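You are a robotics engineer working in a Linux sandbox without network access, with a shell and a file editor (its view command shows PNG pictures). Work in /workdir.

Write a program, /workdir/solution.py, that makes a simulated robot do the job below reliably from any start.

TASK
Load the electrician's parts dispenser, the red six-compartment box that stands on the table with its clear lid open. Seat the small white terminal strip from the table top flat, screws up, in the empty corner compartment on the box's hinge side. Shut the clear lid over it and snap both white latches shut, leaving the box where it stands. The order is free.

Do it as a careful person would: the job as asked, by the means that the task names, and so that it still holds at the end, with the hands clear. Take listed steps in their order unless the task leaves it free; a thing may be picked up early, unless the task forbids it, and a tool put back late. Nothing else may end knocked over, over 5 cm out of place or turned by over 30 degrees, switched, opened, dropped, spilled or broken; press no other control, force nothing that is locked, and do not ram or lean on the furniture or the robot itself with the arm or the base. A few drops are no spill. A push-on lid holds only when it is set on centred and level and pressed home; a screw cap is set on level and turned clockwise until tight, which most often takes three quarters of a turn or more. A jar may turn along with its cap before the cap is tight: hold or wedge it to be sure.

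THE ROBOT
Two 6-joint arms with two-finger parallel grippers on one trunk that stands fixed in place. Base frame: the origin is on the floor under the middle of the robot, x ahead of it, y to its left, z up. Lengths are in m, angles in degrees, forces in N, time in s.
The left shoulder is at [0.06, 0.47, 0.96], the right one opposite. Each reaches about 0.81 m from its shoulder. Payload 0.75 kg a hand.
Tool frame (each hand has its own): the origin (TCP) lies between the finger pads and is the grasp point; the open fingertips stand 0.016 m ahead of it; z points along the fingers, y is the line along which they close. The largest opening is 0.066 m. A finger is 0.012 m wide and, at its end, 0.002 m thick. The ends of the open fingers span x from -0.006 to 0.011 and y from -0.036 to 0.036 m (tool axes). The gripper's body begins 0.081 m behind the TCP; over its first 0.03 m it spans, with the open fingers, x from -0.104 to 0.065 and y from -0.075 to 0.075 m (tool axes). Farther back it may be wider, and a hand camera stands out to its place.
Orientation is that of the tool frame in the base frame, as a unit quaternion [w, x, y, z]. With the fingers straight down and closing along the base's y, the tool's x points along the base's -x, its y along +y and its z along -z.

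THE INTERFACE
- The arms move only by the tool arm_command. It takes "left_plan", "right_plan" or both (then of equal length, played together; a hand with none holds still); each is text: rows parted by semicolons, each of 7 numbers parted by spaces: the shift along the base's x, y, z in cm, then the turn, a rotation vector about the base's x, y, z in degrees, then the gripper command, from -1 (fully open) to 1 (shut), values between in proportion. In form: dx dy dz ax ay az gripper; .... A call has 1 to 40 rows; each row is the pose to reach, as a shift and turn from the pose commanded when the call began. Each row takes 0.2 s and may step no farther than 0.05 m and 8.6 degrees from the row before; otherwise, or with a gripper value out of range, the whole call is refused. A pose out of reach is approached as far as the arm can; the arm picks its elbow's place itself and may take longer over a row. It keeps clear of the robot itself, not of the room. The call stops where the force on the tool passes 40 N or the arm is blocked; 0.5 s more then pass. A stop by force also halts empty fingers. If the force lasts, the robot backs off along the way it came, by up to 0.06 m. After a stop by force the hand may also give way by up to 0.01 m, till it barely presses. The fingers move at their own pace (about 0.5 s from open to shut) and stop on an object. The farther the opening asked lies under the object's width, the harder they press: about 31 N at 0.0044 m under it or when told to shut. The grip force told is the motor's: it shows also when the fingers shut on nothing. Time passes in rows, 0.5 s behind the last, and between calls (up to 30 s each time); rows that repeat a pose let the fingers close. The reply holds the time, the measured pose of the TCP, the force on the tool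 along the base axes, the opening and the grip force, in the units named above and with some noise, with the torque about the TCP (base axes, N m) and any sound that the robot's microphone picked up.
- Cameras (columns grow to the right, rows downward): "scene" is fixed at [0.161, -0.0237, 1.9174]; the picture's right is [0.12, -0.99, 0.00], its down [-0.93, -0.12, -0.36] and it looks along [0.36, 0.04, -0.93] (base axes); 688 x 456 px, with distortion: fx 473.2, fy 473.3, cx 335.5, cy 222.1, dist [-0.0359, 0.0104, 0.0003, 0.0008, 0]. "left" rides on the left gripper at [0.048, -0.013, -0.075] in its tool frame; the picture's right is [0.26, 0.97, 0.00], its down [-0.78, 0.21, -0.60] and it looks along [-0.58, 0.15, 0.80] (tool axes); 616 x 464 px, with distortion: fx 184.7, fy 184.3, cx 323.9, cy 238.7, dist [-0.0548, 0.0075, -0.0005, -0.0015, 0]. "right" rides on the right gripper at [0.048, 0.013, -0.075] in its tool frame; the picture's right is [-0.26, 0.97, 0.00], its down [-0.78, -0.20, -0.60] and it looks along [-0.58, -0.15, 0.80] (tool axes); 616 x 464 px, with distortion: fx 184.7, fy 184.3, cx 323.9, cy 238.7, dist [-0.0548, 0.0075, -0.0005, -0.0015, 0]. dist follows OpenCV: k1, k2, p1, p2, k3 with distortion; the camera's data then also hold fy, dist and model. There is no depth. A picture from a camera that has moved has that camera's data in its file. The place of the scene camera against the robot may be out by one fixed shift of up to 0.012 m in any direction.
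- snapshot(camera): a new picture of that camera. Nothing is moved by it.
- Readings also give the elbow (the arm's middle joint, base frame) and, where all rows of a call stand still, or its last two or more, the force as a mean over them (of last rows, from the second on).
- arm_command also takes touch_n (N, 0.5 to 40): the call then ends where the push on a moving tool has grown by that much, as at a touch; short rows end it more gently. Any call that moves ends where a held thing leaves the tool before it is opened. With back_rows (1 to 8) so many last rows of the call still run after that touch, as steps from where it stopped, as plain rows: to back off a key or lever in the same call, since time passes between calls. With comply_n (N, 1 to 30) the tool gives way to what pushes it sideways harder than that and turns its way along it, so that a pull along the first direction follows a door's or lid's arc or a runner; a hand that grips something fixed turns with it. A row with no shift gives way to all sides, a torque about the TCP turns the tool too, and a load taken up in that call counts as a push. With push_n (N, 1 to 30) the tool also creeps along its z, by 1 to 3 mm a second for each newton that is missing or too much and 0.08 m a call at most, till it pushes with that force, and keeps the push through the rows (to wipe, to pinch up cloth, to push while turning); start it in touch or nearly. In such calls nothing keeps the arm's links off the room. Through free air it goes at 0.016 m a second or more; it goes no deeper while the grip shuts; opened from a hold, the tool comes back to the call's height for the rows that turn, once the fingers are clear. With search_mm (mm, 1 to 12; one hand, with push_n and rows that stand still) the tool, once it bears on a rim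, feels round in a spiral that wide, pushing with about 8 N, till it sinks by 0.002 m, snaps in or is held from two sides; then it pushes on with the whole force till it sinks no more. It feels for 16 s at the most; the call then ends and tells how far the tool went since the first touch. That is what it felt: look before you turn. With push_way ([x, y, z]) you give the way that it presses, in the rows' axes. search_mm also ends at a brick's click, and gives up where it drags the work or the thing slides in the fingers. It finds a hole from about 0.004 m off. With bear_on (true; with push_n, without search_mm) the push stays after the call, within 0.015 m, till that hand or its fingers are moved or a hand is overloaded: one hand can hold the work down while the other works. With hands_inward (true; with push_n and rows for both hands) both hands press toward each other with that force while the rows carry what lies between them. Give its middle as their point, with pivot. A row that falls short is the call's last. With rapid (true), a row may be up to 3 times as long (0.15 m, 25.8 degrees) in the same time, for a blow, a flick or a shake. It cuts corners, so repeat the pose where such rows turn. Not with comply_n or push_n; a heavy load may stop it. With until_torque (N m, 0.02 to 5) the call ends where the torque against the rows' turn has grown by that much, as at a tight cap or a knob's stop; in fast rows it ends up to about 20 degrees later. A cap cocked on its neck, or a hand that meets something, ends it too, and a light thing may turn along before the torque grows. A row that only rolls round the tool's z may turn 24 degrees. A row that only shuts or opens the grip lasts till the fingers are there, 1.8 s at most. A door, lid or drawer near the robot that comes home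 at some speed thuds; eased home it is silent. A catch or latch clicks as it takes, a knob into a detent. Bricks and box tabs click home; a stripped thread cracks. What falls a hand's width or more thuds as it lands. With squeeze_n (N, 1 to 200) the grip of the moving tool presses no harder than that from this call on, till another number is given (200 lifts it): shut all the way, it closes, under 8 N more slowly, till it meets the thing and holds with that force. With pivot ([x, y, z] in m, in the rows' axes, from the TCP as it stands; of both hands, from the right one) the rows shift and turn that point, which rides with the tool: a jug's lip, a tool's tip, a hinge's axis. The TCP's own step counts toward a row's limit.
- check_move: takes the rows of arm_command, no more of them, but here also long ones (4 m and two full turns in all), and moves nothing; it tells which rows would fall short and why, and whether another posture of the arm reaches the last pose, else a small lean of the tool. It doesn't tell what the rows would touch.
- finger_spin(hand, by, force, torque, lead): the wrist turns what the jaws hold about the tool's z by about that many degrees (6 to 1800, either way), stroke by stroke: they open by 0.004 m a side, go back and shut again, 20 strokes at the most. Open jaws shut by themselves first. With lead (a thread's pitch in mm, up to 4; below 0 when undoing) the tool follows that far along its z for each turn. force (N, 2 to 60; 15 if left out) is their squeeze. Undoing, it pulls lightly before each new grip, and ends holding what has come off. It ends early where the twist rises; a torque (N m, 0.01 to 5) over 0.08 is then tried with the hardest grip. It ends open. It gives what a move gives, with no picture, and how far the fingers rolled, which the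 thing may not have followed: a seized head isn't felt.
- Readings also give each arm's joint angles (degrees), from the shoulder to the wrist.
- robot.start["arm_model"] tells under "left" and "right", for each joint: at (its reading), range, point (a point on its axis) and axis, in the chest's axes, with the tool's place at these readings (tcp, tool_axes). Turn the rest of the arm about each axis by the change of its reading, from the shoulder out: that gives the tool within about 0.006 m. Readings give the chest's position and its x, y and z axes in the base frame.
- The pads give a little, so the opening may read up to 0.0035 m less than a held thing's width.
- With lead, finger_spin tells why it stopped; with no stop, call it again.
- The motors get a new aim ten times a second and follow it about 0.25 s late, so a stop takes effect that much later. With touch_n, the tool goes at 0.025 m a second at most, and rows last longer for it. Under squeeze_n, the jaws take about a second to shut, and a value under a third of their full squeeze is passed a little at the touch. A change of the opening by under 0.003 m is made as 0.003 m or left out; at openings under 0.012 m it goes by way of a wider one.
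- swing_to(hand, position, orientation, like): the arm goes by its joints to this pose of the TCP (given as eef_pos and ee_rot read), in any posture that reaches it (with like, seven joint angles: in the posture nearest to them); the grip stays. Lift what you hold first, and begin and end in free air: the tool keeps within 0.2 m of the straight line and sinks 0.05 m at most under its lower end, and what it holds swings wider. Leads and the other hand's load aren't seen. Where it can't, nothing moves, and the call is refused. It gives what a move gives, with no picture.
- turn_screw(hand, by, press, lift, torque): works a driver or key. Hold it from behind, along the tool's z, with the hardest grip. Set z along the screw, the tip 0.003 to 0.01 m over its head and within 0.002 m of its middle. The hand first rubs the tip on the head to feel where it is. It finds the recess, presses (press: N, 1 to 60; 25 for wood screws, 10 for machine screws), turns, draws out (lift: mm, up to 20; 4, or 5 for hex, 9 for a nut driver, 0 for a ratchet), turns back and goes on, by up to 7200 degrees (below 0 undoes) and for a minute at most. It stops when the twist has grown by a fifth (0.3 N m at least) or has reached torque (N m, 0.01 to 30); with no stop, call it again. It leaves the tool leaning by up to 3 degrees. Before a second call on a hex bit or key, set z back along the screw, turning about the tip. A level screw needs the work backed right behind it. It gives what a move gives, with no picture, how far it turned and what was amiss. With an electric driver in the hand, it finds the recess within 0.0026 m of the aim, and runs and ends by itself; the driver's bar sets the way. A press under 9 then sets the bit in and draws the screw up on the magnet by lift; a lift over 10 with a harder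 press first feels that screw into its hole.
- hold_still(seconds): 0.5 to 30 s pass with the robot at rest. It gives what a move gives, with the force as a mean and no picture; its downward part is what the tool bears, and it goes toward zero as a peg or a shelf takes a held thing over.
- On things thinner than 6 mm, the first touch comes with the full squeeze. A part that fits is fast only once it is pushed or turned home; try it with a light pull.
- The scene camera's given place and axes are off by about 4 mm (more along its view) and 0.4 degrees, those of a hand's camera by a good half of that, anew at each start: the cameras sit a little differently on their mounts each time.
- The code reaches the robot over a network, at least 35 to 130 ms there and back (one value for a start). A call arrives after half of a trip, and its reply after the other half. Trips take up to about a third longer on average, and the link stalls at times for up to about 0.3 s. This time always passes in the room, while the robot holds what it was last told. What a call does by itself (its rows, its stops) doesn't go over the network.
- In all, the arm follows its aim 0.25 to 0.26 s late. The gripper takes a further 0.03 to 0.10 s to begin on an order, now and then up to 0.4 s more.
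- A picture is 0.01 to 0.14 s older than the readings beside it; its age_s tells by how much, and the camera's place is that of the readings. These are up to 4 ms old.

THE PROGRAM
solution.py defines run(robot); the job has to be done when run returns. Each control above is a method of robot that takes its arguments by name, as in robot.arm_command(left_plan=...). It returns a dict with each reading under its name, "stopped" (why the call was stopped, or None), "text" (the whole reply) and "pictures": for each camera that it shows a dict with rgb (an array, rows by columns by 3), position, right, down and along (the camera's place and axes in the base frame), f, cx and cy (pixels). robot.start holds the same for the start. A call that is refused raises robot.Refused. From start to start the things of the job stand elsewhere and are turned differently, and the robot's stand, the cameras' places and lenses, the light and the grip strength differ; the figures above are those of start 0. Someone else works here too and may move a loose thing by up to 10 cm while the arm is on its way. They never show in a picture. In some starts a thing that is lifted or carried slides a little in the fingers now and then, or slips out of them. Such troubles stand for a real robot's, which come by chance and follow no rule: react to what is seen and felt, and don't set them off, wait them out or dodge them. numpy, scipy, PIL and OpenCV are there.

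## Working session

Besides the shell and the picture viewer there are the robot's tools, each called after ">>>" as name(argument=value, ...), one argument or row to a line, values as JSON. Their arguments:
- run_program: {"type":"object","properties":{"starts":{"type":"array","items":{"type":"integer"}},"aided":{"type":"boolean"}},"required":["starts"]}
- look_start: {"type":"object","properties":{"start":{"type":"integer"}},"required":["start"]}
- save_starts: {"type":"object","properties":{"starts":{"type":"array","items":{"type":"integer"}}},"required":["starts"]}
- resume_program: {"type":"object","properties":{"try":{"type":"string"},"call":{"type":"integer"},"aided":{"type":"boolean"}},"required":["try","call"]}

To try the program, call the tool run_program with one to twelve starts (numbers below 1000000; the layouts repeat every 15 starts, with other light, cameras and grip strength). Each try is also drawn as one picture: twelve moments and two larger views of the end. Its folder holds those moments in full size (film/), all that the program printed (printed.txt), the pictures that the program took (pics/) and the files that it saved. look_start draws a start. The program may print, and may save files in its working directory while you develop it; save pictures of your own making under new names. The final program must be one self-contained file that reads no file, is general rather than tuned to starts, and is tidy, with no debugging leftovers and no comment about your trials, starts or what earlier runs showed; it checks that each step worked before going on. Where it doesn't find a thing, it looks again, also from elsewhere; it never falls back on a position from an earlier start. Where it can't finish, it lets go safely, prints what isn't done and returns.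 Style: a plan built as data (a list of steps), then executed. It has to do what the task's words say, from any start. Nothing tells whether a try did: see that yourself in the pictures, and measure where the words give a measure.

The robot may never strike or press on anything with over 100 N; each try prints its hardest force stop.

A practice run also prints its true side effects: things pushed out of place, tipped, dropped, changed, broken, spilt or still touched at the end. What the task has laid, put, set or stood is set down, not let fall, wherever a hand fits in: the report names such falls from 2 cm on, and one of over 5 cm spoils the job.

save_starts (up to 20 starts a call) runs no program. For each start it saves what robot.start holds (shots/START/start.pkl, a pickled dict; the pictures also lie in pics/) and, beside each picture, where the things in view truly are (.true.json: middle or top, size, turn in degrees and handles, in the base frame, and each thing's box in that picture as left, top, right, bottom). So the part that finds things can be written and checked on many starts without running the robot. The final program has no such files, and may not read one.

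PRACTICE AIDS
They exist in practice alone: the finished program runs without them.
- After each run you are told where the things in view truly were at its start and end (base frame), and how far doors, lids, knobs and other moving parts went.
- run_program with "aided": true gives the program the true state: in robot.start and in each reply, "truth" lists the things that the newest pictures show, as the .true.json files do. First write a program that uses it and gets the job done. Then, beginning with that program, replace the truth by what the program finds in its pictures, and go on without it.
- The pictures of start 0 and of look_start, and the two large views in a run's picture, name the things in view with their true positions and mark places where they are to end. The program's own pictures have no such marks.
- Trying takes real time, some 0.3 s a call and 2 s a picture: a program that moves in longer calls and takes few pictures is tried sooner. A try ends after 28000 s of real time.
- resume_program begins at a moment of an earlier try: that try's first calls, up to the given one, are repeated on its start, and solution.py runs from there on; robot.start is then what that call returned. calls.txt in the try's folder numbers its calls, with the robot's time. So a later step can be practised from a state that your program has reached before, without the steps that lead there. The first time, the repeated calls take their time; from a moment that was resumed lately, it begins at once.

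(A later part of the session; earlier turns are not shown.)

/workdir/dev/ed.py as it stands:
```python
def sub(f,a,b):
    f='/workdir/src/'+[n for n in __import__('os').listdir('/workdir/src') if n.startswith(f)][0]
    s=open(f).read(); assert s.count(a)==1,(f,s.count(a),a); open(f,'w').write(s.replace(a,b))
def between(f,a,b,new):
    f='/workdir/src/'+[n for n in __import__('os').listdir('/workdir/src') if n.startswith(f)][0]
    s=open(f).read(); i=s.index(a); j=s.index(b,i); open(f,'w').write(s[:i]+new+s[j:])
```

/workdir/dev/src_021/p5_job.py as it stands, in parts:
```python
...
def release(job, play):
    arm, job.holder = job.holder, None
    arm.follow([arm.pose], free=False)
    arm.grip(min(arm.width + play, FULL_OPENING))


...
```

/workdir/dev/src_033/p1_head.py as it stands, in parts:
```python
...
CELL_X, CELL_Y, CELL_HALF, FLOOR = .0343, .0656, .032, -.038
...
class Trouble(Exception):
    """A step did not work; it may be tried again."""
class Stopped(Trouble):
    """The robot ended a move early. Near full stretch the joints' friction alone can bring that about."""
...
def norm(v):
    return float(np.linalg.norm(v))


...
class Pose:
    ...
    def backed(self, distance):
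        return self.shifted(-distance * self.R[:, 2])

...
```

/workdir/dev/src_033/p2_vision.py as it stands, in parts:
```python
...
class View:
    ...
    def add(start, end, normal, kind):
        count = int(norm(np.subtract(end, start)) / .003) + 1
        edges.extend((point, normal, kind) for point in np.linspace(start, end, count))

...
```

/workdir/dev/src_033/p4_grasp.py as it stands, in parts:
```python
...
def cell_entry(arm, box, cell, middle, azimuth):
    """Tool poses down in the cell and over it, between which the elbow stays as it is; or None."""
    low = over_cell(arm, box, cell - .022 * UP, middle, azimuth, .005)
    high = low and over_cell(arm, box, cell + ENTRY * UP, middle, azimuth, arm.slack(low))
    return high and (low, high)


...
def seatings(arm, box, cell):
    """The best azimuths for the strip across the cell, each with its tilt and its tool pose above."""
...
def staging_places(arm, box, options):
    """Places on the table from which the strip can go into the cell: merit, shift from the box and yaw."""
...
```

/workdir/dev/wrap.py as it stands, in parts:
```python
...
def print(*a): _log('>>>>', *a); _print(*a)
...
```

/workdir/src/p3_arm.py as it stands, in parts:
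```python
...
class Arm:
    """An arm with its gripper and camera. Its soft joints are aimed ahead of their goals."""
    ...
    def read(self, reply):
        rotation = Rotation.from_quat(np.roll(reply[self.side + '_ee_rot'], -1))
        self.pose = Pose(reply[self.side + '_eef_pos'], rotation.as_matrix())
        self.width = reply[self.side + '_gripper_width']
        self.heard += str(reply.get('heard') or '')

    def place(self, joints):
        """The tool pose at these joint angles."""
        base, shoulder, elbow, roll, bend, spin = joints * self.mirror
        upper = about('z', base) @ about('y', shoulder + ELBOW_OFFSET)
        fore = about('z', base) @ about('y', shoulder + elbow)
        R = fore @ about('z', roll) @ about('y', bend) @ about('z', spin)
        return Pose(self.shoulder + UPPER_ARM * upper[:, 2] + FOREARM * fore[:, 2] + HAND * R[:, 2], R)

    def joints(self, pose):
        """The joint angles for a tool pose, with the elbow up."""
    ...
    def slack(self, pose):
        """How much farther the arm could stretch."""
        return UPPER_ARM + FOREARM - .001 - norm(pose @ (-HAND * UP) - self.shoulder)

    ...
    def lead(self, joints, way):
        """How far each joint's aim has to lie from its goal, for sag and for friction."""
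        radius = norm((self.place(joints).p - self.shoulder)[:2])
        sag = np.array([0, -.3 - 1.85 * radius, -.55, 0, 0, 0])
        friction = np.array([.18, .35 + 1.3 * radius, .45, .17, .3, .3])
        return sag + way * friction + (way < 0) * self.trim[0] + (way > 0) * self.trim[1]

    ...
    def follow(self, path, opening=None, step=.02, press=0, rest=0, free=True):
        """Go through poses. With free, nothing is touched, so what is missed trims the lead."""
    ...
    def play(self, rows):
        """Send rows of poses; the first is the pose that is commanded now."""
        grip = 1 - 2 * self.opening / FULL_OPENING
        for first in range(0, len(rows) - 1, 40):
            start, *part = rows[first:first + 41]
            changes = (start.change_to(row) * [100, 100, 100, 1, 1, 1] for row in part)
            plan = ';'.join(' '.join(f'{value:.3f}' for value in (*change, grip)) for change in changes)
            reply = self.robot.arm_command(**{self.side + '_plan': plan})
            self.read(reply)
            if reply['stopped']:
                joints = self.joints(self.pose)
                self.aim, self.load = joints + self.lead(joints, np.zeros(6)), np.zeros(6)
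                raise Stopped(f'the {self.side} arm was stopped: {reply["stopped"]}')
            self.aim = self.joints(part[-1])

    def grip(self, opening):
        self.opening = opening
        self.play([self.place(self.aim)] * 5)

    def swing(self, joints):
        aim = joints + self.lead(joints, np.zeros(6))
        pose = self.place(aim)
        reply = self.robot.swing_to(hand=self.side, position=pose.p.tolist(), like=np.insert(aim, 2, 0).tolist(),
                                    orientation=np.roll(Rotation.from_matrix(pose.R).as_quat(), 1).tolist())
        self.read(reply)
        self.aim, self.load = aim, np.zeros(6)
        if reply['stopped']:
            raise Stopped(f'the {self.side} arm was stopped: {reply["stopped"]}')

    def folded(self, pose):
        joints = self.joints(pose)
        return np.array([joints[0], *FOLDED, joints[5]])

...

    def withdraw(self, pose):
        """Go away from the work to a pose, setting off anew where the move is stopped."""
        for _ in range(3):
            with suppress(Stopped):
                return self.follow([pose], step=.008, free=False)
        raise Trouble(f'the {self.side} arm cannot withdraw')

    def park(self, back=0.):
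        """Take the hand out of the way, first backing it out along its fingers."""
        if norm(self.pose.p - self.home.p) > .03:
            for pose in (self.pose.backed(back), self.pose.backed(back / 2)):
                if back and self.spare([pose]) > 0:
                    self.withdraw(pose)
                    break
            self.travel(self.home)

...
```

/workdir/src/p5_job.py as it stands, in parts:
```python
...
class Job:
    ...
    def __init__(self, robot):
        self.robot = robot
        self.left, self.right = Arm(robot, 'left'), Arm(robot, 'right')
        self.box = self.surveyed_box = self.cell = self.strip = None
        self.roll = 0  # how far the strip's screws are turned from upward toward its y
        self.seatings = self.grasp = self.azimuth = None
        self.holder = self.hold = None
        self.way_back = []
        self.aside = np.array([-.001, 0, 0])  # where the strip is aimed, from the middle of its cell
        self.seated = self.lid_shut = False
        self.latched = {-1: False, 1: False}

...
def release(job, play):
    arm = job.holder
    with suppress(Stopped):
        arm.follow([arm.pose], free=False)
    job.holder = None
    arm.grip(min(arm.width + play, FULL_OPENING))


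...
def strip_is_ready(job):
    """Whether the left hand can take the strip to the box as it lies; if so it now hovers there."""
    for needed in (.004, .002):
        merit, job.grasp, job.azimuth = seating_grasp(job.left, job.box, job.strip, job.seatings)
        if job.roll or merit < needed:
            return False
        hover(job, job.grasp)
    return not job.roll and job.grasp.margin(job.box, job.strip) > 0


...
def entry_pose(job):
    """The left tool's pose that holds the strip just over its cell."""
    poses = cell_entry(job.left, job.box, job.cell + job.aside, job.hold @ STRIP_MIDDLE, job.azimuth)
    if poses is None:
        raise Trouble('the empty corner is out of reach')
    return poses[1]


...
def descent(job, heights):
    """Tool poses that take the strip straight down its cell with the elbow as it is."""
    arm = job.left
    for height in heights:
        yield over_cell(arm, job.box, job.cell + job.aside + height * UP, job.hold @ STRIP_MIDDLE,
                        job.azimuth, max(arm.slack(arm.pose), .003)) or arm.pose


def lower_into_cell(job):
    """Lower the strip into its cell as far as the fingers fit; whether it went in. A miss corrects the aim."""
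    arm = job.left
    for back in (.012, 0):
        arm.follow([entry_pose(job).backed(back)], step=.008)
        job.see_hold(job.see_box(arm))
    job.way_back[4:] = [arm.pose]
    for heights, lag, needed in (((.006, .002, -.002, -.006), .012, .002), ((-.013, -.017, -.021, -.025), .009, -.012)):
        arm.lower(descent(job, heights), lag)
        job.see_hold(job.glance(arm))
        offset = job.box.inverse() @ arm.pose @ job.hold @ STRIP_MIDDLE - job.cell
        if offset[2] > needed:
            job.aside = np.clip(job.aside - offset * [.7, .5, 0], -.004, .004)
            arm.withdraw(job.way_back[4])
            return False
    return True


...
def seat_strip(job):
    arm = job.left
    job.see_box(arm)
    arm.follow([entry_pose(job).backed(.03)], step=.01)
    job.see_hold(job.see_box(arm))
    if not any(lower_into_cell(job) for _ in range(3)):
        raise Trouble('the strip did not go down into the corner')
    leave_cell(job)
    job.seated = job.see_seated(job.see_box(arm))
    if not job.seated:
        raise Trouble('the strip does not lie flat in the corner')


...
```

```bash
cd /workdir/dev; cat > /tmp/e.py <<'EOF'
from ed import *
sub('p3', "return sag + way * friction + (way < 0) * self.trim[0] + (way > 0) * self.trim[1]",
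          "return sag + way * friction + (1 - way) / 2 * self.trim[0] + (1 + way) / 2 * self.trim[1]")
between('p3', "            reply = self.robot.arm_command(", "    def grip(", """            reply = self.robot.arm_command(**{self.side + '_plan': plan})
            self.aim = self.joints(part[-1])
            self.check(reply)

""")
between('p3', "    def swing(", "    def folded(", '''    def aim_at(self, joints):
        """Command a posture outright, whatever was commanded before; the robot's reply."""
        aim = joints + self.lead(joints, np.zeros(6))
        pose = self.place(aim)
        reply = self.robot.swing_to(hand=self.side, position=pose.p.tolist(), like=np.insert(aim, 2, 0).tolist(),
                                    orientation=np.roll(Rotation.from_matrix(pose.R).as_quat(), 1).tolist())
        self.aim, self.load = aim, np.zeros(6)
        return reply

    def swing(self, joints):
        self.check(self.aim_at(joints))

    def relax(self):
        """Stay in place and press on nothing."""
        self.read(self.aim_at(self.joints(self.pose)))

''')
sub('p3', "    def place(self, joints):", '''    def check(self, reply):
        self.read(reply)
        if reply['stopped']:
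            self.relax()
            raise Stopped(f'the {self.side} arm was stopped: {reply["stopped"]}')

    def place(self, joints):''')
between('p3', "    def withdraw(", "    def park(", '''    def ease(self, pose, free=False):
        """Go slowly to a pose over the work, setting off anew in shorter steps where the move is stopped."""
        for step in (.008, .004, .003, .002):
            with suppress(Stopped):
                return self.follow([pose], step=step, free=free)
        raise Trouble(f'the {self.side} arm is stopped again and again')

''')
import re
for f in ('p3_arm.py', 'p5_job.py'):
    s = open('/workdir/src/' + f).read().replace('.withdraw(', '.ease('); open('/workdir/src/' + f, 'w').write(s)
sub('p4', "middle, azimuth, .005)", "middle, azimuth, .007)")
sub('p5', "np.array([-.001, 0, 0])", "np.array([-.0005, 0, 0])")
sub('p5', """    arm = job.holder
    with suppress(Stopped):
        arm.follow([arm.pose], free=False)
    job.holder = None
""", """    arm, job.holder = job.holder, None
    arm.relax()
""")
sub('p5', "for needed in (.004, .002):", "for needed in (.006, .004):")
sub('p5', "arm.follow([entry_pose(job).backed(back)], step=.008)", "arm.ease(entry_pose(job).backed(back), free=True)")
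sub('p5', "arm.follow([entry_pose(job).backed(.03)], step=.01)", "arm.ease(entry_pose(job).backed(.03), free=True)")
sub('p5', "max(arm.slack(arm.pose), .003))", "max(arm.slack(arm.pose), .001))")
EOF
PYTHONPATH=. python3 /tmp/e.py; ./build.sh; cat > t60.py <<'EOF'
import sys, pickle, types, glob, os, re
import numpy as np
src = ''.join(open(f'/workdir/src/{n}.py').read() for n in ('p1_head', 'p2_vision', 'p3_arm', 'p4_grasp'))
exec(src)
seen = set()
for run in sorted(glob.glob('/workdir/runs/0[23]*/log.pkl'))[::-1]:
    s = int(re.search(r'start(\d+)', run).group(1))
    if s % 15 in seen: continue
    log = pickle.load(open(run, 'rb'))
    J = [d['job'] for w, d in log if 'job' in d and 'surveyed_box' in d['job']]
    if not J: continue
    seen.add(s % 15)
    box = Pose(*J[0]['surveyed_box'])
    arm = Arm.__new__(Arm); arm.side = 'left'; arm.mirror = np.array([-1, 1, 1, -1, 1, -1]); arm.shoulder = np.array([.06, .47, .96])
    o = seatings(arm, box, np.array([CELL_X, -CELL_Y - .0015, 0]))
    P = sorted(staging_places(arm, box, o), key=lambda p: -p[0])
    m = [p[0] + .03 * norm(p[1][:2]) for p in P]
    print(s % 15, s, [(a, round(t, 1)) for a, t, _ in o], len(P), np.round(m[:12:2], 4))
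EOF
python3 t60.py | sort -n
```

```text
0 120 [(-40, 39.4), (-42, 39.6), (-44, 39.8)] 12 [0.014  0.0145 0.013  0.0133 0.0118 0.0099]
1 136 [(-40, 34.2), (-42, 36.4)] 28 [0.02   0.02   0.02   0.02   0.0182 0.0182]
2 122 [(-36, 37.8), (-34, 38.0), (-32, 38.3)] 10 [0.0164 0.0106 0.0101 0.0064 0.0063]
3 123 [(-34, 37.2), (-32, 37.4)] 10 [0.0182 0.0164 0.0157 0.0133 0.0096]
4 139 [(-32, 31.0), (-30, 31.0)] 18 [0.02   0.0193 0.0158 0.0167 0.0164 0.0147]
5 125 [(-36, 31.0), (-34, 31.0), (-32, 31.0)] 8 [0.0167 0.0118 0.0096 0.0079]
6 141 [(-34, 31.0), (-32, 31.0)] 10 [0.0164 0.0129 0.0097 0.0089 0.0097]
7 142 [(-40, 34.2), (-42, 36.4)] 28 [0.02   0.02   0.02   0.0182 0.0183 0.0182]
8 128 [(-32, 31.8), (-30, 32.0)] 20 [0.02   0.0182 0.0164 0.0149 0.0104 0.0104]
9 144 [(-36, 38.2), (-34, 38.3), (-32, 38.6)] 6 [0.0141 0.0118 0.006 ]
10 145 [(-36, 38.9), (-34, 39.1), (-32, 39.3)] 10 [0.0164 0.0159 0.0095 0.0105 0.0079]
11 146 [(-32, 31.0), (-30, 31.0)] 18 [0.02   0.0165 0.0168 0.0164 0.0134 0.012 ]
12 147 [(-40, 34.2), (-42, 36.4)] 24 [0.02   0.0184 0.0171 0.0182 0.0173 0.0159]
13 148 [(-32, 31.0), (-30, 31.0)] 20 [0.02   0.0188 0.0182 0.0158 0.0164 0.0142]
14 149 [(-36, 31.0), (-38, 32.1), (-34, 31.0)] 48 [0.02 0.02 0.02 0.02 0.02 0.02]
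```

>>> run_program(
  starts=[145,129,135,137,138,143,134,131],
  aided=true,
)

```text
start 145: the program ran to its end; ended at 242 s after 162 calls; force stops 0; side effects: none; picture: runs/035_start145/film.png
truly, at the start (base frame, m): terminal strip middle [0.602, -0.081, 0.887], turned -162.0 degrees; empty corner of the wiring compartment box top [0.566, 0.009, 0.888], turned -90.0 degrees; wiring compartment box lid middle [0.62, 0.074, 0.995], turned to 91.9 degrees (shut 0.0, open 92.0); wiring compartment box left latch middle [0.448, 0.135, 0.928], turned to 45.5 degrees (shut 0.0, open 80.0); wiring compartment box right latch middle [0.449, 0.011, 0.928], turned to 45.3 degrees (shut 0.0, open 80.0); voltage pen switch middle [0.448, 0.272, 0.903], slid to 0.0 (shut 0.0, open 0.01); voltage pen middle [0.46, 0.231, 0.889], turned -74.0 degrees; cartridge fuse middle [0.498, 0.076, 0.899], turned -87.0 degrees; wire connector middle [0.503, 0.005, 0.9], turned -97.0 degrees; wiring compartment box middle [0.533, 0.074, 0.908], turned -90.0 degrees; cartridge fuse middle [0.567, 0.136, 0.892], turned -88.0 degrees
truly, at the end (base frame, m): terminal strip middle [0.572, -0.01, 0.893], turned 152.0 degrees; empty corner of the wiring compartment box top [0.571, -0.003, 0.885], turned -88.0 degrees; wiring compartment box lid middle [0.534, 0.059, 0.929], turned to -0.0 degrees (shut 0.0, open 92.0); wiring compartment box left latch middle [0.457, 0.119, 0.928], turned to 0.0 degrees (shut 0.0, open 80.0); wiring compartment box right latch middle [0.462, -0.005, 0.924], turned to 0.0 degrees (shut 0.0, open 80.0); voltage pen switch middle [0.448, 0.271, 0.92], slid to 0.0 (shut 0.0, open 0.01); voltage pen middle [0.458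, 0.232, 0.898], turned -76.0 degrees; cartridge fuse middle [0.501, 0.061, 0.892], turned -87.0 degrees; wiring compartment box middle [0.535, 0.06, 0.905], turned -88.0 degrees; wire connector middle [0.507, -0.011, 0.891], turned -96.0 degrees; cartridge fuse middle [0.569, 0.124, 0.895], turned -87.0 degrees
truly, parts that move: wiring compartment box lid turns from 0 (shut) to 92 (open) degrees: 91.9 at the start, -0 to 92 on the way, -0 at the end; wiring compartment box left latch turns from 0 (shut) to 80 (open) degrees: 45.5 at the start, -0 to 45.7 on the way, 0 at the end; wiring compartment box right latch turns from 0 (shut) to 80 (open) degrees: 45.3 at the start, -0 to 45.4 on the way, 0 at the end; voltage pen switch slides from 0 (shut) to 10 (open) mm: 0 at the start, 0 to 0 on the way, 0 at the end; pipe bender lever turns from 0 (shut) to 100 (open) degrees: 0 at the start, 0 to 0 on the way, 0 at the end; cross-line laser switch slides from 0 (shut) to 24 (open) mm: 0 at the start, 0 to 0 on the way, 0 at the end; socket parts drawer slides from 0 (shut) to 372 (open) mm: 0 at the start, 0 to 0 on the way, 0 at the end; last length of the pipe in the bender turns from 0 (shut) to 30 (open) degrees: 0 at the start, 0 to 0 on the way, 0 at the end
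Done: the strip is seated, the lid is shut and both latches have clicked.

start 129: the program ran to its end; ended at 255 s after 166 calls; force stops 0; side effects: none; picture: runs/035_start129/film.png
truly, at the start (base frame, m): terminal strip middle [0.492, -0.152, 0.887], turned -125.0 degrees; empty corner of the wiring compartment box top [0.566, 0.009, 0.888], turned -90.0 degrees; wiring compartment box lid middle [0.62, 0.074, 0.995], turned to 91.9 degrees (shut 0.0, open 92.0); wiring compartment box left latch middle [0.448, 0.135, 0.928], turned to 45.5 degrees (shut 0.0, open 80.0); wiring compartment box right latch middle [0.449, 0.011, 0.928], turned to 45.3 degrees (shut 0.0, open 80.0); voltage pen switch middle [0.448, 0.272, 0.903], slid to 0.0 (shut 0.0, open 0.01); voltage pen middle [0.46, 0.231, 0.889], turned -74.0 degrees; cartridge fuse middle [0.498, 0.076, 0.899], turned -87.0 degrees; wire connector middle [0.503, 0.005, 0.9], turned -97.0 degrees; wiring compartment box middle [0.533, 0.074, 0.908], turned -90.0 degrees; cartridge fuse middle [0.567, 0.136, 0.892], turned -88.0 degrees; wire connector middle [0.567, 0.07, 0.893], turned -86.0 degrees
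truly, at the end (base frame, m): terminal strip middle [0.567, -0.003, 0.893], turned -29.0 degrees; empty corner of the wiring compartment box top [0.567, 0.003, 0.886], turned -87.0 degrees; wiring compartment box lid middle [0.528, 0.064, 0.929], turned to -0.0 degrees (shut 0.0, open 92.0); wiring compartment box left latch middle [0.451, 0.122, 0.929], turned to 0.0 degrees (shut 0.0, open 80.0); wiring compartment box right latch middle [0.457, -0.002, 0.924], turned to 0.0 degrees (shut 0.0, open 80.0); voltage pen switch middle [0.447, 0.272, 0.92], slid to 0.0 (shut 0.0, open 0.01); voltage pen middle [0.458, 0.233, 0.898], turned -74.0 degrees; cartridge fuse middle [0.495, 0.065, 0.893], turned -85.0 degrees; wiring compartment box middle [0.529, 0.065, 0.905], turned -87.0 degrees; wire connector middle [0.503, -0.006, 0.891], turned -94.0 degrees; cartridge fuse middle [0.562, 0.129, 0.895], turned -87.0 degrees
truly, parts that move: wiring compartment box lid turns from 0 (shut) to 92 (open) degrees: 91.9 at the start, -0 to 92 on the way, -0 at the end; wiring compartment box left latch turns from 0 (shut) to 80 (open) degrees: 45.5 at the start, -0 to 45.7 on the way, 0 at the end; wiring compartment box right latch turns from 0 (shut) to 80 (open) degrees: 45.3 at the start, -0 to 45.4 on the way, 0 at the end; voltage pen switch slides from 0 (shut) to 10 (open) mm: 0 at the start, 0 to 0 on the way, 0 at the end; pipe bender lever turns from 0 (shut) to 100 (open) degrees: 0 at the start, 0 to 0 on the way, 0 at the end; cross-line laser switch slides from 0 (shut) to 24 (open) mm: 0 at the start, 0 to 0 on the way, 0 at the end; socket parts drawer slides from 0 (shut) to 372 (open) mm: 0 at the start, 0 to 0 on the way, 0 at the end; last length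 of the pipe in the bender turns from 0 (shut) to 30 (open) degrees: 0 at the start, 0 to 0 on the way, 0 at the end
Done: the strip is seated, the lid is shut and both latches have clicked.

start 135: the program ran to its end; ended at 371 s after 214 calls; force stops 0; side effects: none; picture: runs/035_start135/film.png
truly, at the start (base frame, m): terminal strip middle [0.432, -0.13, 0.887], turned -64.0 degrees; empty corner of the wiring compartment box top [0.616, 0.059, 0.888], turned -90.0 degrees; wiring compartment box lid middle [0.67, 0.124, 0.995], turned to 91.9 degrees (shut 0.0, open 92.0); wiring compartment box left latch middle [0.498, 0.185, 0.928], turned to 45.5 degrees (shut 0.0, open 80.0); wiring compartment box right latch middle [0.499, 0.061, 0.928], turned to 45.3 degrees (shut 0.0, open 80.0); voltage pen switch middle [0.498, 0.322, 0.903], slid to 0.0 (shut 0.0, open 0.01); voltage pen middle [0.51, 0.281, 0.889], turned -74.0 degrees; cartridge fuse middle [0.548, 0.126, 0.899], turned -87.0 degrees; wire connector middle [0.553, 0.055, 0.9], turned -97.0 degrees; wiring compartment box middle [0.583, 0.124, 0.908], turned -90.0 degrees; cartridge fuse middle [0.617, 0.186, 0.892], turned -88.0 degrees; wire connector middle [0.617, 0.12, 0.893], turned -86.0 degrees
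truly, at the end (base frame, m): terminal strip middle [0.617, 0.059, 0.893], turned -40.0 degrees; empty corner of the wiring compartment box top [0.617, 0.065, 0.886], turned -90.0 degrees; wiring compartment box lid middle [0.582, 0.127, 0.931], turned to -0.0 degrees (shut 0.0, open 92.0); wiring compartment box left latch middle [0.508, 0.189, 0.932], turned to 0.0 degrees (shut 0.0, open 80.0); wiring compartment box right latch middle [0.508, 0.066, 0.925], turned to 0.0 degrees (shut 0.0, open 80.0); voltage pen switch middle [0.497, 0.327, 0.908], slid to 0.0 (shut 0.0, open 0.01); voltage pen middle [0.508, 0.286, 0.892], turned -75.0 degrees; cartridge fuse middle [0.55, 0.13, 0.894], turned -87.0 degrees; wiring compartment box middle [0.584, 0.129, 0.907], turned -90.0 degrees; wire connector middle [0.553, 0.058, 0.891], turned -98.0 degrees; cartridge fuse middle [0.617, 0.191, 0.898], turned -88.0 degrees; wire connector middle [0.617, 0.123, 0.895], turned -86.0 degrees
truly, parts that move: wiring compartment box lid turns from 0 (shut) to 92 (open) degrees: 91.9 at the start, -0 to 91.9 on the way, -0 at the end; wiring compartment box left latch turns from 0 (shut) to 80 (open) degrees: 45.5 at the start, -0 to 45.7 on the way, 0 at the end; wiring compartment box right latch turns from 0 (shut) to 80 (open) degrees: 45.3 at the start, -0 to 45.4 on the way, 0 at the end; voltage pen switch slides from 0 (shut) to 10 (open) mm: 0 at the start, 0 to 0 on the way, 0 at the end; cross-line laser switch slides from 0 (shut) to 24 (open) mm: 0 at the start, 0 to 0 on the way, 0 at the end; socket parts drawer slides from 0 (shut) to 372 (open) mm: 0 at the start, 0 to 0 on the way, 0 at the end; pipe bender lever turns from 0 (shut) to 100 (open) degrees: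 0 at the start, 0 to 0 on the way, 0 at the end; last length of the pipe in the bender turns from 0 (shut) to 30 (open) degrees: 0 at the start, 0 to 0 on the way, 0 at the end
Could not pick up the strip: the strip has moved.
Done: the strip is seated, the lid is shut and both latches have clicked.

start 137: the program ran to its end; ended at 263 s after 182 calls; force stops 4, the hardest at 40 N; side effects: none; picture: runs/035_start137/film.png
truly, at the start (base frame, m): terminal strip middle [0.457, -0.187, 0.887], turned -127.0 degrees; empty corner of the wiring compartment box top [0.566, 0.009, 0.888], turned -90.0 degrees; wiring compartment box lid middle [0.62, 0.074, 0.995], turned to 91.9 degrees (shut 0.0, open 92.0); wiring compartment box left latch middle [0.448, 0.135, 0.928], turned to 45.5 degrees (shut 0.0, open 80.0); wiring compartment box right latch middle [0.449, 0.011, 0.928], turned to 45.3 degrees (shut 0.0, open 80.0); voltage pen switch middle [0.448, 0.272, 0.903], slid to 0.0 (shut 0.0, open 0.01); voltage pen middle [0.46, 0.231, 0.889], turned -74.0 degrees; cartridge fuse middle [0.498, 0.076, 0.899], turned -87.0 degrees; wiring compartment box middle [0.533, 0.074, 0.908], turned -90.0 degrees; wire connector middle [0.503, 0.005, 0.9], turned -97.0 degrees; cartridge fuse middle [0.567, 0.136, 0.892], turned -88.0 degrees; wire connector middle [0.567, 0.07, 0.893], turned -86.0 degrees
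truly, at the end (base frame, m): terminal strip middle [0.576, -0.001, 0.893], turned 151.0 degrees; empty corner of the wiring compartment box top [0.575, 0.008, 0.886], turned -89.0 degrees; wiring compartment box lid middle [0.539, 0.07, 0.931], turned to -0.0 degrees (shut 0.0, open 92.0); wiring compartment box left latch middle [0.464, 0.131, 0.931], turned to 0.0 degrees (shut 0.0, open 80.0); wiring compartment box right latch middle [0.465, 0.007, 0.924], turned to 0.0 degrees (shut 0.0, open 80.0); voltage pen switch middle [0.447, 0.276, 0.908], slid to 0.0 (shut 0.0, open 0.01); voltage pen middle [0.459, 0.235, 0.892], turned -74.0 degrees; cartridge fuse middle [0.506, 0.073, 0.894], turned -87.0 degrees; wiring compartment box middle [0.54, 0.072, 0.907], turned -89.0 degrees; cartridge fuse middle [0.573, 0.136, 0.898], turned -86.0 degrees; wire connector middle [0.512, -0.002, 0.891], turned -94.0 degrees; wire connector middle [0.573, 0.068, 0.895], turned -86.0 degrees
truly, parts that move: wiring compartment box lid turns from 0 (shut) to 92 (open) degrees: 91.9 at the start, -0 to 92 on the way, -0 at the end; wiring compartment box left latch turns from 0 (shut) to 80 (open) degrees: 45.5 at the start, -0 to 45.7 on the way, 0 at the end; wiring compartment box right latch turns from 0 (shut) to 80 (open) degrees: 45.3 at the start, -0 to 45.4 on the way, 0 at the end; voltage pen switch slides from 0 (shut) to 10 (open) mm: 0 at the start, 0 to 0 on the way, 0 at the end; pipe bender lever turns from 0 (shut) to 100 (open) degrees: 0 at the start, 0 to 0 on the way, 0 at the end; cross-line laser switch slides from 0 (shut) to 24 (open) mm: 0 at the start, 0 to 0 on the way, 0 at the end; socket parts drawer slides from 0 (shut) to 372 (open)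 mm: 0 at the start, 0 to 0 on the way, 0 at the end; last length of the pipe in the bender turns from 0 (shut) to 30 (open) degrees: 0 at the start, 0 to 0 on the way, 0 at the end
Could not seat the strip: the left arm is stopped again and again.
Done: the strip is seated, the lid is shut and both latches have clicked.

start 138: the program ran to its end; ended at 260 s after 167 calls; force stops 0; side effects: none; picture: runs/035_start138/film.png
truly, at the start (base frame, m): terminal strip middle [0.555, -0.071, 0.887], turned 39.0 degrees; empty corner of the wiring compartment box top [0.566, 0.009, 0.888], turned -90.0 degrees; wiring compartment box lid middle [0.62, 0.074, 0.995], turned to 91.9 degrees (shut 0.0, open 92.0); wiring compartment box left latch middle [0.448, 0.135, 0.928], turned to 45.5 degrees (shut 0.0, open 80.0); wiring compartment box right latch middle [0.449, 0.011, 0.928], turned to 45.3 degrees (shut 0.0, open 80.0); voltage pen switch middle [0.448, 0.272, 0.903], slid to 0.0 (shut 0.0, open 0.01); voltage pen middle [0.46, 0.231, 0.889], turned -74.0 degrees; cartridge fuse middle [0.498, 0.076, 0.899], turned -87.0 degrees; wiring compartment box middle [0.533, 0.074, 0.908], turned -90.0 degrees; wire connector middle [0.503, 0.005, 0.9], turned -97.0 degrees; cartridge fuse middle [0.567, 0.136, 0.892], turned -88.0 degrees; wire connector middle [0.567, 0.07, 0.893], turned -86.0 degrees
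truly, at the end (base frame, m): terminal strip middle [0.57, -0.001, 0.893], turned 149.0 degrees; empty corner of the wiring compartment box top [0.569, 0.005, 0.886], turned -89.0 degrees; wiring compartment box lid middle [0.532, 0.066, 0.931], turned to -0.0 degrees (shut 0.0, open 92.0); wiring compartment box left latch middle [0.456, 0.127, 0.931], turned to 0.0 degrees (shut 0.0, open 80.0); wiring compartment box right latch middle [0.459, 0.003, 0.924], turned to 0.0 degrees (shut 0.0, open 80.0); voltage pen switch middle [0.448, 0.272, 0.908], slid to 0.0 (shut 0.0, open 0.01); voltage pen middle [0.459, 0.231, 0.892], turned -74.0 degrees; cartridge fuse middle [0.5, 0.069, 0.894], turned -86.0 degrees; wiring compartment box middle [0.533, 0.068, 0.907], turned -89.0 degrees; cartridge fuse middle [0.569, 0.131, 0.898], turned -88.0 degrees; wire connector middle [0.506, -0.001, 0.891], turned -96.0 degrees; wire connector middle [0.569, 0.064, 0.895], turned -85.0 degrees
truly, parts that move: wiring compartment box lid turns from 0 (shut) to 92 (open) degrees: 91.9 at the start, -0 to 92 on the way, -0 at the end; wiring compartment box left latch turns from 0 (shut) to 80 (open) degrees: 45.5 at the start, -0 to 45.7 on the way, 0 at the end; wiring compartment box right latch turns from 0 (shut) to 80 (open) degrees: 45.3 at the start, -0 to 45.4 on the way, 0 at the end; voltage pen switch slides from 0 (shut) to 10 (open) mm: 0 at the start, 0 to 0 on the way, 0 at the end; pipe bender lever turns from 0 (shut) to 100 (open) degrees: 0 at the start, 0 to 0 on the way, 0 at the end; cross-line laser switch slides from 0 (shut) to 24 (open) mm: 0 at the start, 0 to 0 on the way, 0 at the end; socket parts drawer slides from 0 (shut) to 372 (open) mm: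 0 at the start, 0 to 0 on the way, 0 at the end; last length of the pipe in the bender turns from 0 (shut) to 30 (open) degrees: 0 at the start, 0 to 0 on the way, 0 at the end
Done: the strip is seated, the lid is shut and both latches have clicked.

start 143: the program ran to its end; ended at 245 s after 161 calls; force stops 0; side effects: none; picture: runs/035_start143/film.png
truly, at the start (base frame, m): terminal strip middle [0.554, -0.033, 0.887], turned 1.0 degrees; empty corner of the wiring compartment box top [0.566, 0.059, 0.888], turned -90.0 degrees; wiring compartment box lid middle [0.62, 0.124, 0.995], turned to 91.9 degrees (shut 0.0, open 92.0); wiring compartment box left latch middle [0.448, 0.185, 0.928], turned to 45.5 degrees (shut 0.0, open 80.0); wiring compartment box right latch middle [0.449, 0.061, 0.928], turned to 45.3 degrees (shut 0.0, open 80.0); voltage pen switch middle [0.448, 0.322, 0.903], slid to 0.0 (shut 0.0, open 0.01); cartridge fuse middle [0.498, 0.126, 0.899], turned -87.0 degrees; voltage pen middle [0.46, 0.281, 0.889], turned -74.0 degrees; wire connector middle [0.503, 0.055, 0.9], turned -97.0 degrees; wiring compartment box middle [0.533, 0.124, 0.908], turned -90.0 degrees; cartridge fuse middle [0.567, 0.186, 0.892], turned -88.0 degrees; wire connector middle [0.567, 0.12, 0.893], turned -86.0 degrees
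truly, at the end (base frame, m): terminal strip middle [0.585, 0.046, 0.893], turned -28.0 degrees; empty corner of the wiring compartment box top [0.582, 0.055, 0.886], turned -88.0 degrees; wiring compartment box lid middle [0.544, 0.116, 0.93], turned to -0.0 degrees (shut 0.0, open 92.0); wiring compartment box left latch middle [0.468, 0.175, 0.929], turned to 0.0 degrees (shut 0.0, open 80.0); wiring compartment box right latch middle [0.473, 0.051, 0.924], turned to 0.0 degrees (shut 0.0, open 80.0); voltage pen switch middle [0.449, 0.324, 0.917], slid to 0.0 (shut 0.0, open 0.01); voltage pen middle [0.46, 0.285, 0.897], turned -74.0 degrees; cartridge fuse middle [0.51, 0.118, 0.893], turned -85.0 degrees; wiring compartment box middle [0.546, 0.117, 0.905], turned -88.0 degrees; wire connector middle [0.518, 0.044, 0.891], turned -92.0 degrees; cartridge fuse middle [0.576, 0.182, 0.896], turned -85.0 degrees; wire connector middle [0.578, 0.113, 0.894], turned -83.0 degrees
truly, parts that move: wiring compartment box lid turns from 0 (shut) to 92 (open) degrees: 91.9 at the start, -0 to 92 on the way, -0 at the end; wiring compartment box left latch turns from 0 (shut) to 80 (open) degrees: 45.5 at the start, -0 to 45.7 on the way, 0 at the end; wiring compartment box right latch turns from 0 (shut) to 80 (open) degrees: 45.3 at the start, -0 to 45.4 on the way, 0 at the end; voltage pen switch slides from 0 (shut) to 10 (open) mm: 0 at the start, 0 to 0 on the way, 0 at the end; pipe bender lever turns from 0 (shut) to 100 (open) degrees: 0 at the start, 0 to 0 on the way, 0 at the end; cross-line laser switch slides from 0 (shut) to 24 (open) mm: 0 at the start, 0 to 0 on the way, 0 at the end; socket parts drawer slides from 0 (shut) to 372 (open) mm: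 0 at the start, 0 to 0 on the way, 0 at the end; cable detector switch slides from 0 (shut) to 12 (open) mm: 0 at the start, 0 to 0 on the way, 0 at the end
Done: the strip is seated, the lid is shut and both latches have clicked.

start 134: the program ran to its end; ended at 242 s after 165 calls; force stops 0; side effects: none; picture: runs/035_start134/film.png
truly, at the start (base frame, m): terminal strip middle [0.556, 0.063, 0.887], turned -113.0 degrees; empty corner of the wiring compartment box top [0.566, 0.159, 0.888], turned -90.0 degrees; wiring compartment box lid middle [0.62, 0.224, 0.995], turned to 91.9 degrees (shut 0.0, open 92.0); wiring compartment box left latch middle [0.448, 0.285, 0.928], turned to 45.5 degrees (shut 0.0, open 80.0); wiring compartment box right latch middle [0.449, 0.161, 0.928], turned to 45.3 degrees (shut 0.0, open 80.0); cartridge fuse middle [0.498, 0.226, 0.899], turned -87.0 degrees; wire connector middle [0.503, 0.155, 0.9], turned -97.0 degrees; voltage pen switch middle [0.448, 0.422, 0.903], slid to 0.0 (shut 0.0, open 0.01); voltage pen middle [0.46, 0.381, 0.889], turned -74.0 degrees; wiring compartment box middle [0.533, 0.224, 0.908], turned -90.0 degrees; wire connector middle [0.567, 0.22, 0.893], turned -86.0 degrees; cartridge fuse middle [0.567, 0.286, 0.892], turned -88.0 degrees; cabinet lift pawl middle [0.665, -0.723, 1.086], turned to 0.0 degrees (shut 0.0, open 40.0)
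truly, at the end (base frame, m): terminal strip middle [0.581, 0.148, 0.893], turned -39.0 degrees; empty corner of the wiring compartment box top [0.58, 0.153, 0.886], turned -91.0 degrees; wiring compartment box lid middle [0.546, 0.217, 0.931], turned to -0.0 degrees (shut 0.0, open 92.0); wiring compartment box left latch middle [0.473, 0.28, 0.931], turned to 0.0 degrees (shut 0.0, open 80.0); wiring compartment box right latch middle [0.471, 0.156, 0.924], turned to 0.0 degrees (shut 0.0, open 80.0); voltage pen switch middle [0.447, 0.424, 0.908], slid to 0.0 (shut 0.0, open 0.01); cartridge fuse middle [0.513, 0.221, 0.894], turned -89.0 degrees; voltage pen middle [0.459, 0.383, 0.892], turned -74.0 degrees; wire connector middle [0.517, 0.148, 0.891], turned -98.0 degrees; wiring compartment box middle [0.547, 0.218, 0.907], turned -91.0 degrees; wire connector middle [0.583, 0.213, 0.895], turned -87.0 degrees; cartridge fuse middle [0.584, 0.278, 0.898], turned -89.0 degrees
truly, parts that move: wiring compartment box lid turns from 0 (shut) to 92 (open) degrees: 91.9 at the start, -0 to 92 on the way, -0 at the end; wiring compartment box left latch turns from 0 (shut) to 80 (open) degrees: 45.5 at the start, -0 to 45.7 on the way, 0 at the end; wiring compartment box right latch turns from 0 (shut) to 80 (open) degrees: 45.3 at the start, -0 to 45.3 on the way, 0 at the end; voltage pen switch slides from 0 (shut) to 10 (open) mm: 0 at the start, 0 to 0 on the way, 0 at the end; cabinet lift pawl turns from 0 (shut) to 40 (open) degrees: 0 at the start, 0 to 0 on the way, 0 at the end; cross-line laser switch slides from 0 (shut) to 24 (open) mm: 0 at the start, 0 to 0 on the way, 0 at the end; socket parts drawer slides from 0 (shut) to 372 (open) mm: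 0 at the start, 0 to 0 on the way, 0 at the end; cable detector switch slides from 0 (shut) to 12 (open) mm: 0 at the start, 0 to 0 on the way, 0 at the end
Done: the strip is seated, the lid is shut and both latches have clicked.

start 131: the program ran to its end; ended at 245 s after 164 calls; force stops 0; side effects: none; picture: runs/035_start131/film.png
truly, at the start (base frame, m): terminal strip middle [0.498, -0.091, 0.887], turned 152.0 degrees; empty corner of the wiring compartment box top [0.566, 0.059, 0.888], turned -90.0 degrees; wiring compartment box lid middle [0.62, 0.124, 0.995], turned to 91.9 degrees (shut 0.0, open 92.0); wiring compartment box left latch middle [0.448, 0.185, 0.928], turned to 45.5 degrees (shut 0.0, open 80.0); wiring compartment box right latch middle [0.449, 0.061, 0.928], turned to 45.3 degrees (shut 0.0, open 80.0); cartridge fuse middle [0.498, 0.126, 0.899], turned -87.0 degrees; voltage pen switch middle [0.448, 0.322, 0.903], slid to 0.0 (shut 0.0, open 0.01); voltage pen middle [0.46, 0.281, 0.889], turned -74.0 degrees; wire connector middle [0.503, 0.055, 0.9], turned -97.0 degrees; wiring compartment box middle [0.533, 0.124, 0.908], turned -90.0 degrees; wire connector middle [0.567, 0.12, 0.893], turned -86.0 degrees; cartridge fuse middle [0.567, 0.186, 0.892], turned -88.0 degrees
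truly, at the end (base frame, m): terminal strip middle [0.575, 0.052, 0.893], turned 148.0 degrees; empty corner of the wiring compartment box top [0.574, 0.059, 0.886], turned -88.0 degrees; wiring compartment box lid middle [0.537, 0.12, 0.931], turned to -0.0 degrees (shut 0.0, open 92.0); wiring compartment box left latch middle [0.46, 0.18, 0.931], turned to 0.0 degrees (shut 0.0, open 80.0); wiring compartment box right latch middle [0.464, 0.056, 0.924], turned to 0.0 degrees (shut 0.0, open 80.0); voltage pen switch middle [0.446, 0.324, 0.908], slid to 0.0 (shut 0.0, open 0.01); voltage pen middle [0.458, 0.283, 0.892], turned -74.0 degrees; cartridge fuse middle [0.503, 0.122, 0.894], turned -85.0 degrees; wire connector middle [0.509, 0.049, 0.891], turned -96.0 degrees; wiring compartment box middle [0.538, 0.122, 0.907], turned -88.0 degrees; cartridge fuse middle [0.569, 0.185, 0.898], turned -86.0 degrees; wire connector middle [0.571, 0.116, 0.895], turned -85.0 degrees
truly, parts that move: wiring compartment box lid turns from 0 (shut) to 92 (open) degrees: 91.9 at the start, -0 to 92 on the way, -0 at the end; wiring compartment box left latch turns from 0 (shut) to 80 (open) degrees: 45.5 at the start, -0 to 45.7 on the way, 0 at the end; wiring compartment box right latch turns from 0 (shut) to 80 (open) degrees: 45.3 at the start, -0 to 45.3 on the way, 0 at the end; voltage pen switch slides from 0 (shut) to 10 (open) mm: 0 at the start, 0 to 0 on the way, 0 at the end; pipe bender lever turns from 0 (shut) to 100 (open) degrees: 0 at the start, 0 to 0 on the way, 0 at the end; cross-line laser switch slides from 0 (shut) to 24 (open) mm: 0 at the start, 0 to 0 on the way, 0 at the end; socket parts drawer slides from 0 (shut) to 372 (open) mm: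 0 at the start, 0 to 0 on the way, 0 at the end; last length of the pipe in the bender turns from 0 (shut) to 30 (open) degrees: 0 at the start, 0 to 0 on the way, 0 at the end
Done: the strip is seated, the lid is shut and both latches have clicked.
```

```bash
cd /workdir; f=runs/035_start137/trace.txt; grep -v "match_body\|track_box" $f | grep -B32 -A22 "Could not seat" | cut -c1-200 | sed 's/| box.*strip/|/; s/ (left hand): the force.*measured one//'
```

```text
      track_strip (([-0.,0.,0.,0.,-0.1,-0.]),np.int64(12),'inbox',([27.,-61.5,22.6])) 0.3s
70 seat_strip>lower_into_cell>ease>follow l 120.1 [0.5768 0.0097 0.944 ] w 0.017 25.0 Fz 0.4    | [0.57  0.008 0.94 ] inbox [ 33. -65.  1
         miss [-0.5  0.9  2.1 -0.  -0.3 -0.3] q [  43.   54.   31.   -5.   59. -166.]
      track_strip (([0.,-0.,-0.,0.3,-0.1,-0.]),np.int64(12),'inbox',([33.1,-66.1,15.4])) 0.3s
72 seat_strip>lower_into_cell>lower>follow l 121.6 [0.58   0.0079 0.9455] w 0.017 25.2 Fz -2.9    | [0.573 0.006 0.942] inbox [ 35. -67. 
         miss [ 3.5 -0.9 11.  -1.  -1.2  0.3] q [  43.   55.   31.   -5.   59. -166.]
73 seat_strip>lower_into_cell>lower>follow l 122.3 [0.5774 0.008  0.9374] w 0.017 25.2 Fz -2.0    | [0.571 0.006 0.934] inbox [ 34. -67. 
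         miss [ 1.4 -0.8  6.9 -0.5 -0.6  0.2] q [  43.   56.   30.   -5.   60. -166.]
74 seat_strip>lower_into_cell>lower>follow l 123.1 [0.5761 0.0081 0.9308] w 0.017 24.2 Fz 4.3    | [0.569 0.006 0.927] inbox [ 33. -67.  
         miss [ 0.5 -0.7  4.4 -0.2 -0.4 -0.3] q [  43.   56.   30.   -5.   60. -167.]
75 seat_strip>lower_into_cell>lower>follow l 123.8 [0.5751 0.0088 0.9238] w 0.017 24.6 Fz -1.7    | [0.568 0.007 0.92 ] inbox [ 33. -66. 
         miss [-0.1 -0.   1.4 -0.1 -0.1  0.1] q [  43.   57.   30.   -5.   61. -166.]
      track_strip (([-0.,0.,0.,-0.5,0.2,-0.]),np.int64(12),'inbox',([32.8,-67.1,-4.8])) 0.3s
77 seat_strip>lower_into_cell>lower>follow l 125.4 [0.5765 0.0064 0.9201] w 0.017 25.1 Fz 4.0    | [0.57  0.005 0.916] inbox [ 35. -68.  
         miss [ 1.3 -2.5  4.7 -0.7 -0.8  0. ] q [  43.   57.   30.   -4.   60. -166.]
78 seat_strip>lower_into_cell>lower>follow l 126.3 [0.5753 0.0076 0.9127] w 0.017 24.4 Fz 6.2    | [0.568 0.006 0.909] inbox [ 34. -67. -
         miss [ 0.6 -1.3  1.3 -0.4 -0.3 -0. ] q [  43.   58.   30.   -4.   60. -166.]
79 seat_strip>lower_into_cell>lower>follow l 127.1 [0.5753 0.0076 0.9123] w 0.017 24.8 Fz -2.0    | [0.568 0.006 0.908] inbox [ 34. -6
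         miss [ 1.  -1.3  4.9 -0.3 -0.6 -0.1] q [  43.   58.   29.   -4.   60. -166.]
80 seat_strip>lower_into_cell>lower>follow l 127.8 [0.5749 0.0078 0.9121] w 0.017 24.8 Fz 8.0    | [0.568 0.006 0.908] inbox [ 34. -69
         miss [ 1.1 -1.1  8.7 -0.3 -1.  -0.4] q [  43.   58.   29.   -4.   61. -167.]
      track_strip (([-0.,0.,-0.1,1.1,-1.2,-0.]),np.int64(12),'inbox',([34.3,-68.2,-16.3])) 0.4s
82 seat_strip>leave_cell>grip l 131.0 [0.5746 0.0078 0.9151] w 0.0241 0.1 Fz -3.9    | [0.568 0.006 0.895] inbox [ 34. -72. -30.] y149
83 seat_strip>leave_cell>grip l 132.4 [0.575  0.0073 0.9107] w 0.0207 0.1 Fz -4.4    | [0.568 0.006 0.894] inbox [ 35. -72. -31.] y149
84 seat_strip>leave_cell>ease>follow l 133.9 [0.5718 0.0095 0.9233] w 0.0211 0.1 Fz -4.0 stopped in row 5 (left hand): the force on the tool passed its limit at 40 N (the readings are from after the s
85 follow>check>relax>aim_at l 134.7 [0.5724 0.009  0.9257] w 0.0211 0.1 Fz -5.4   
86 seat_strip>leave_cell>ease>follow l 135.9 [0.5694 0.0116 0.934 ] w 0.0211 0.0 Fz -4.6 stopped in row 3 (left hand): the force on the tool passed its limit at 40 N (the readings are from after the s
87 follow>check>relax>aim_at l 136.7 [0.5701 0.0105 0.9361] w 0.0211 0.0 Fz 2.7   
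88 seat_strip>leave_cell>ease>follow l 137.9 [0.5696 0.0116 0.9376] w 0.0211 0.0 Fz -5.7 stopped in row 3 (left hand): the force on the tool passed its limit at 40 N (the readings are from after the s
89 follow>check>relax>aim_at l 138.6 [0.5698 0.0112 0.9404] w 0.0211 0.1 Fz -4.5   
90 seat_strip>leave_cell>ease>follow l 140.1 [0.5695 0.0129 0.9389] w 0.0211 0.0 Fz -6.1 stopped in row 5 (left hand): the force on the tool passed its limit at 40 N (the readings are from after the s
91 follow>check>relax>aim_at l 140.9 [0.5699 0.0124 0.9394] w 0.0211 0.1 Fz -3.1   
>>>> Could not seat the strip: the left arm is stopped again and again.
92 clear_hands>park>ease>follow l 143.4 [0.5389 0.0363 1.0008] w 0.0211 0.1 Fz 4.8   
         miss [ 0.2  1.3  3.  -0.  -0.2  0.3] q [  44.   39.   48.   -5.   59. -165.]
93 park>travel>swing>aim_at l 145.2 [0.2537 0.2868 1.1701] w 0.0211 0.0 Fz 10.3   
94 park>travel>swing>aim_at l 148.7 [0.2333 0.2703 1.1698] w 0.0211 0.0 Fz 8.6   
95 park>travel>swing>aim_at l 150.1 [0.2973 0.1956 1.2032] w 0.0211 0.0 Fz -18.5   
97 survey_corner>travel>swing>aim_at l 152.7 [0.233  0.2694 1.1703] w 0.0211 0.0 Fz 12.2   
98 survey_corner>travel>swing>aim_at l 155.0 [0.2638 0.3016 1.17  ] w 0.0211 0.1 Fz 10.1   
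99 survey_corner>travel>swing>aim_at l 156.8 [0.5329 0.0523 1.0321] w 0.0211 0.1 Fz -4.7   
101 survey_corner>follow l 158.7 [0.5461 0.0417 0.9788] w 0.0299 0.0 Fz 6.3   
         miss [-0.4  0.5  1.6 -0.4 -0.5  0.1] q [ 39.  36.  61.   9.  45. 165.]
      track_strip (([1.2,-4.6,2.1,1.4,0.7,14.9]),np.int64(12),'inbox',([35.1,-71.8,-28.2])) 1.9s
      seatings [(-34,37.3),(-32,37.5)] 0.0s
103 survey_corner>follow l 162.9 [0.5302 0.0601 1.0173] w 0.0299 0.0 Fz 1.6   
         miss [ 0.6 -0.8  7.6 -0.4 -0.5 -0. ] q [ 39.  29.  65.   9.  46. 165.]
104 go>travel>swing>aim_at l 164.9 [0.2677 0.3017 1.1682] w 0.0299 0.1 Fz 9.2   
105 go>travel>swing>aim_at l 166.1 [0.2492 0.2837 1.1681] w 0.0299 0.1 Fz 4.7   
106 go>travel>swing>aim_at l 168.1 [0.4367 0.0608 1.0058] w 0.0299 0.0 Fz -4.3   
107 look_over_box>go>follow l 169.3 [0.4383 0.0575 0.9974] w 0.066 0.1 Fz -2.5   
         miss [ 0.5 -0.3 -0.   0.2 -0.1 -0.2] q [ 45.  21.  79.   9.  50. 126.]
109 shut_lid>grip l 171.7 [0.4386 0.0559 0.9981] w 0.0439 0.1 Fz 0.0   
110 shut_lid>travel>swing>aim_at l 173.6 [0.2486 0.2811 1.1678] w 0.0439 0.1 Fz 9.3   
111 shut_lid>travel>swing>aim_at l 175.1 [0.3242 0.437  1.1683] w 0.0439 0.1 Fz 8.8   
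```

```bash
cd /workdir; f=runs/035_start135/trace.txt; grep -v "match_body\|track_box" $f | grep -B14 -A3 "Could not pick" | cut -c1-220 | sed 's/| box.*strip/|/'
```

```text
41 park>travel>swing>aim_at r 77.6 [ 0.3241 -0.4691  1.1677] w 0.0389 0.0 Fz 4.2   
42 park>travel>swing>aim_at r 78.5 [ 0.3027 -0.4696  1.1592] w 0.0389 0.0 Fz 10.3   
43 go>travel>swing>aim_at l 80.0 [0.2326 0.2684 1.1682] w 0.03 0.1 Fz 9.8   
44 go>travel>swing>aim_at l 82.2 [0.2376 0.2738 1.1676] w 0.03 0.0 Fz 6.3   
45 go>travel>swing>aim_at l 84.1 [ 0.4483 -0.011   0.9984] w 0.03 0.0 Fz -4.7   
46 strip_is_ready>hover>go>follow l 84.9 [ 0.4515 -0.0127  0.9894] w 0.066 0.0 Fz -4.2   
         miss [-0.1 -1.  -0.1 -0.1 -0.1  0. ] q [ 48.  38.  51.  11.  65. 156.]
      track_strip (([-5.1,-4.8,4.1,-2.7,1.6,0.9]),np.int64(12),'inbox',([-117.1,-175.6,-55.2])) 1.9s
48 strip_is_ready>hover>go>follow l 92.5 [ 0.4478 -0.0119  0.9881] w 0.066 0.0 Fz 3.4   
         miss [-0.8  0.8 -4.1  0.6 -0.1  0. ] q [ 47.  37.  54.  14.  63. 156.]
      track_strip (([0.9,-0.1,0.2,-0.3,-0.9,0.4]),np.int64(12),'inbox',([-117.,-176.2,-55.2])) 2.0s
50 pick_strip>take>follow l 100.7 [ 0.4551 -0.036   0.9483] w 0.0399 0.1 Fz -2.6    | [ 0.461 -0.063  0.887] inbox [-120. -186.  -54.] y-67.0 t0
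         miss [-0.8  0.6 -0.7  0.5  0.5 -0.2] q [ 48.  43.  50.  13.  60. 156.]
      track_strip (([-1.7,-10.9,0.6,0.7,1.1,-0.1]),np.int64(12),'inbox',([-118.6,-187.,-55.4])) 0.6s
>>>> Could not pick up the strip: the strip has moved.
52 clear_hands>park>ease>follow l 104.2 [ 0.4444 -0.0025  1.0088] w 0.0399 0.0 Fz 2.8    | [ 0.444 -0.122  0.887] inbox [-137. -245.  -56.] y-67.0 t0
         miss [ 0.1  0.1 -0.  -0.5 -0.   0.3] q [ 47.  33.  56.  14.  63. 156.]
53 park>travel>swing>aim_at l 106.0 [0.2424 0.2751 1.1683] w 0.0399 0.0 Fz 8.5   
```

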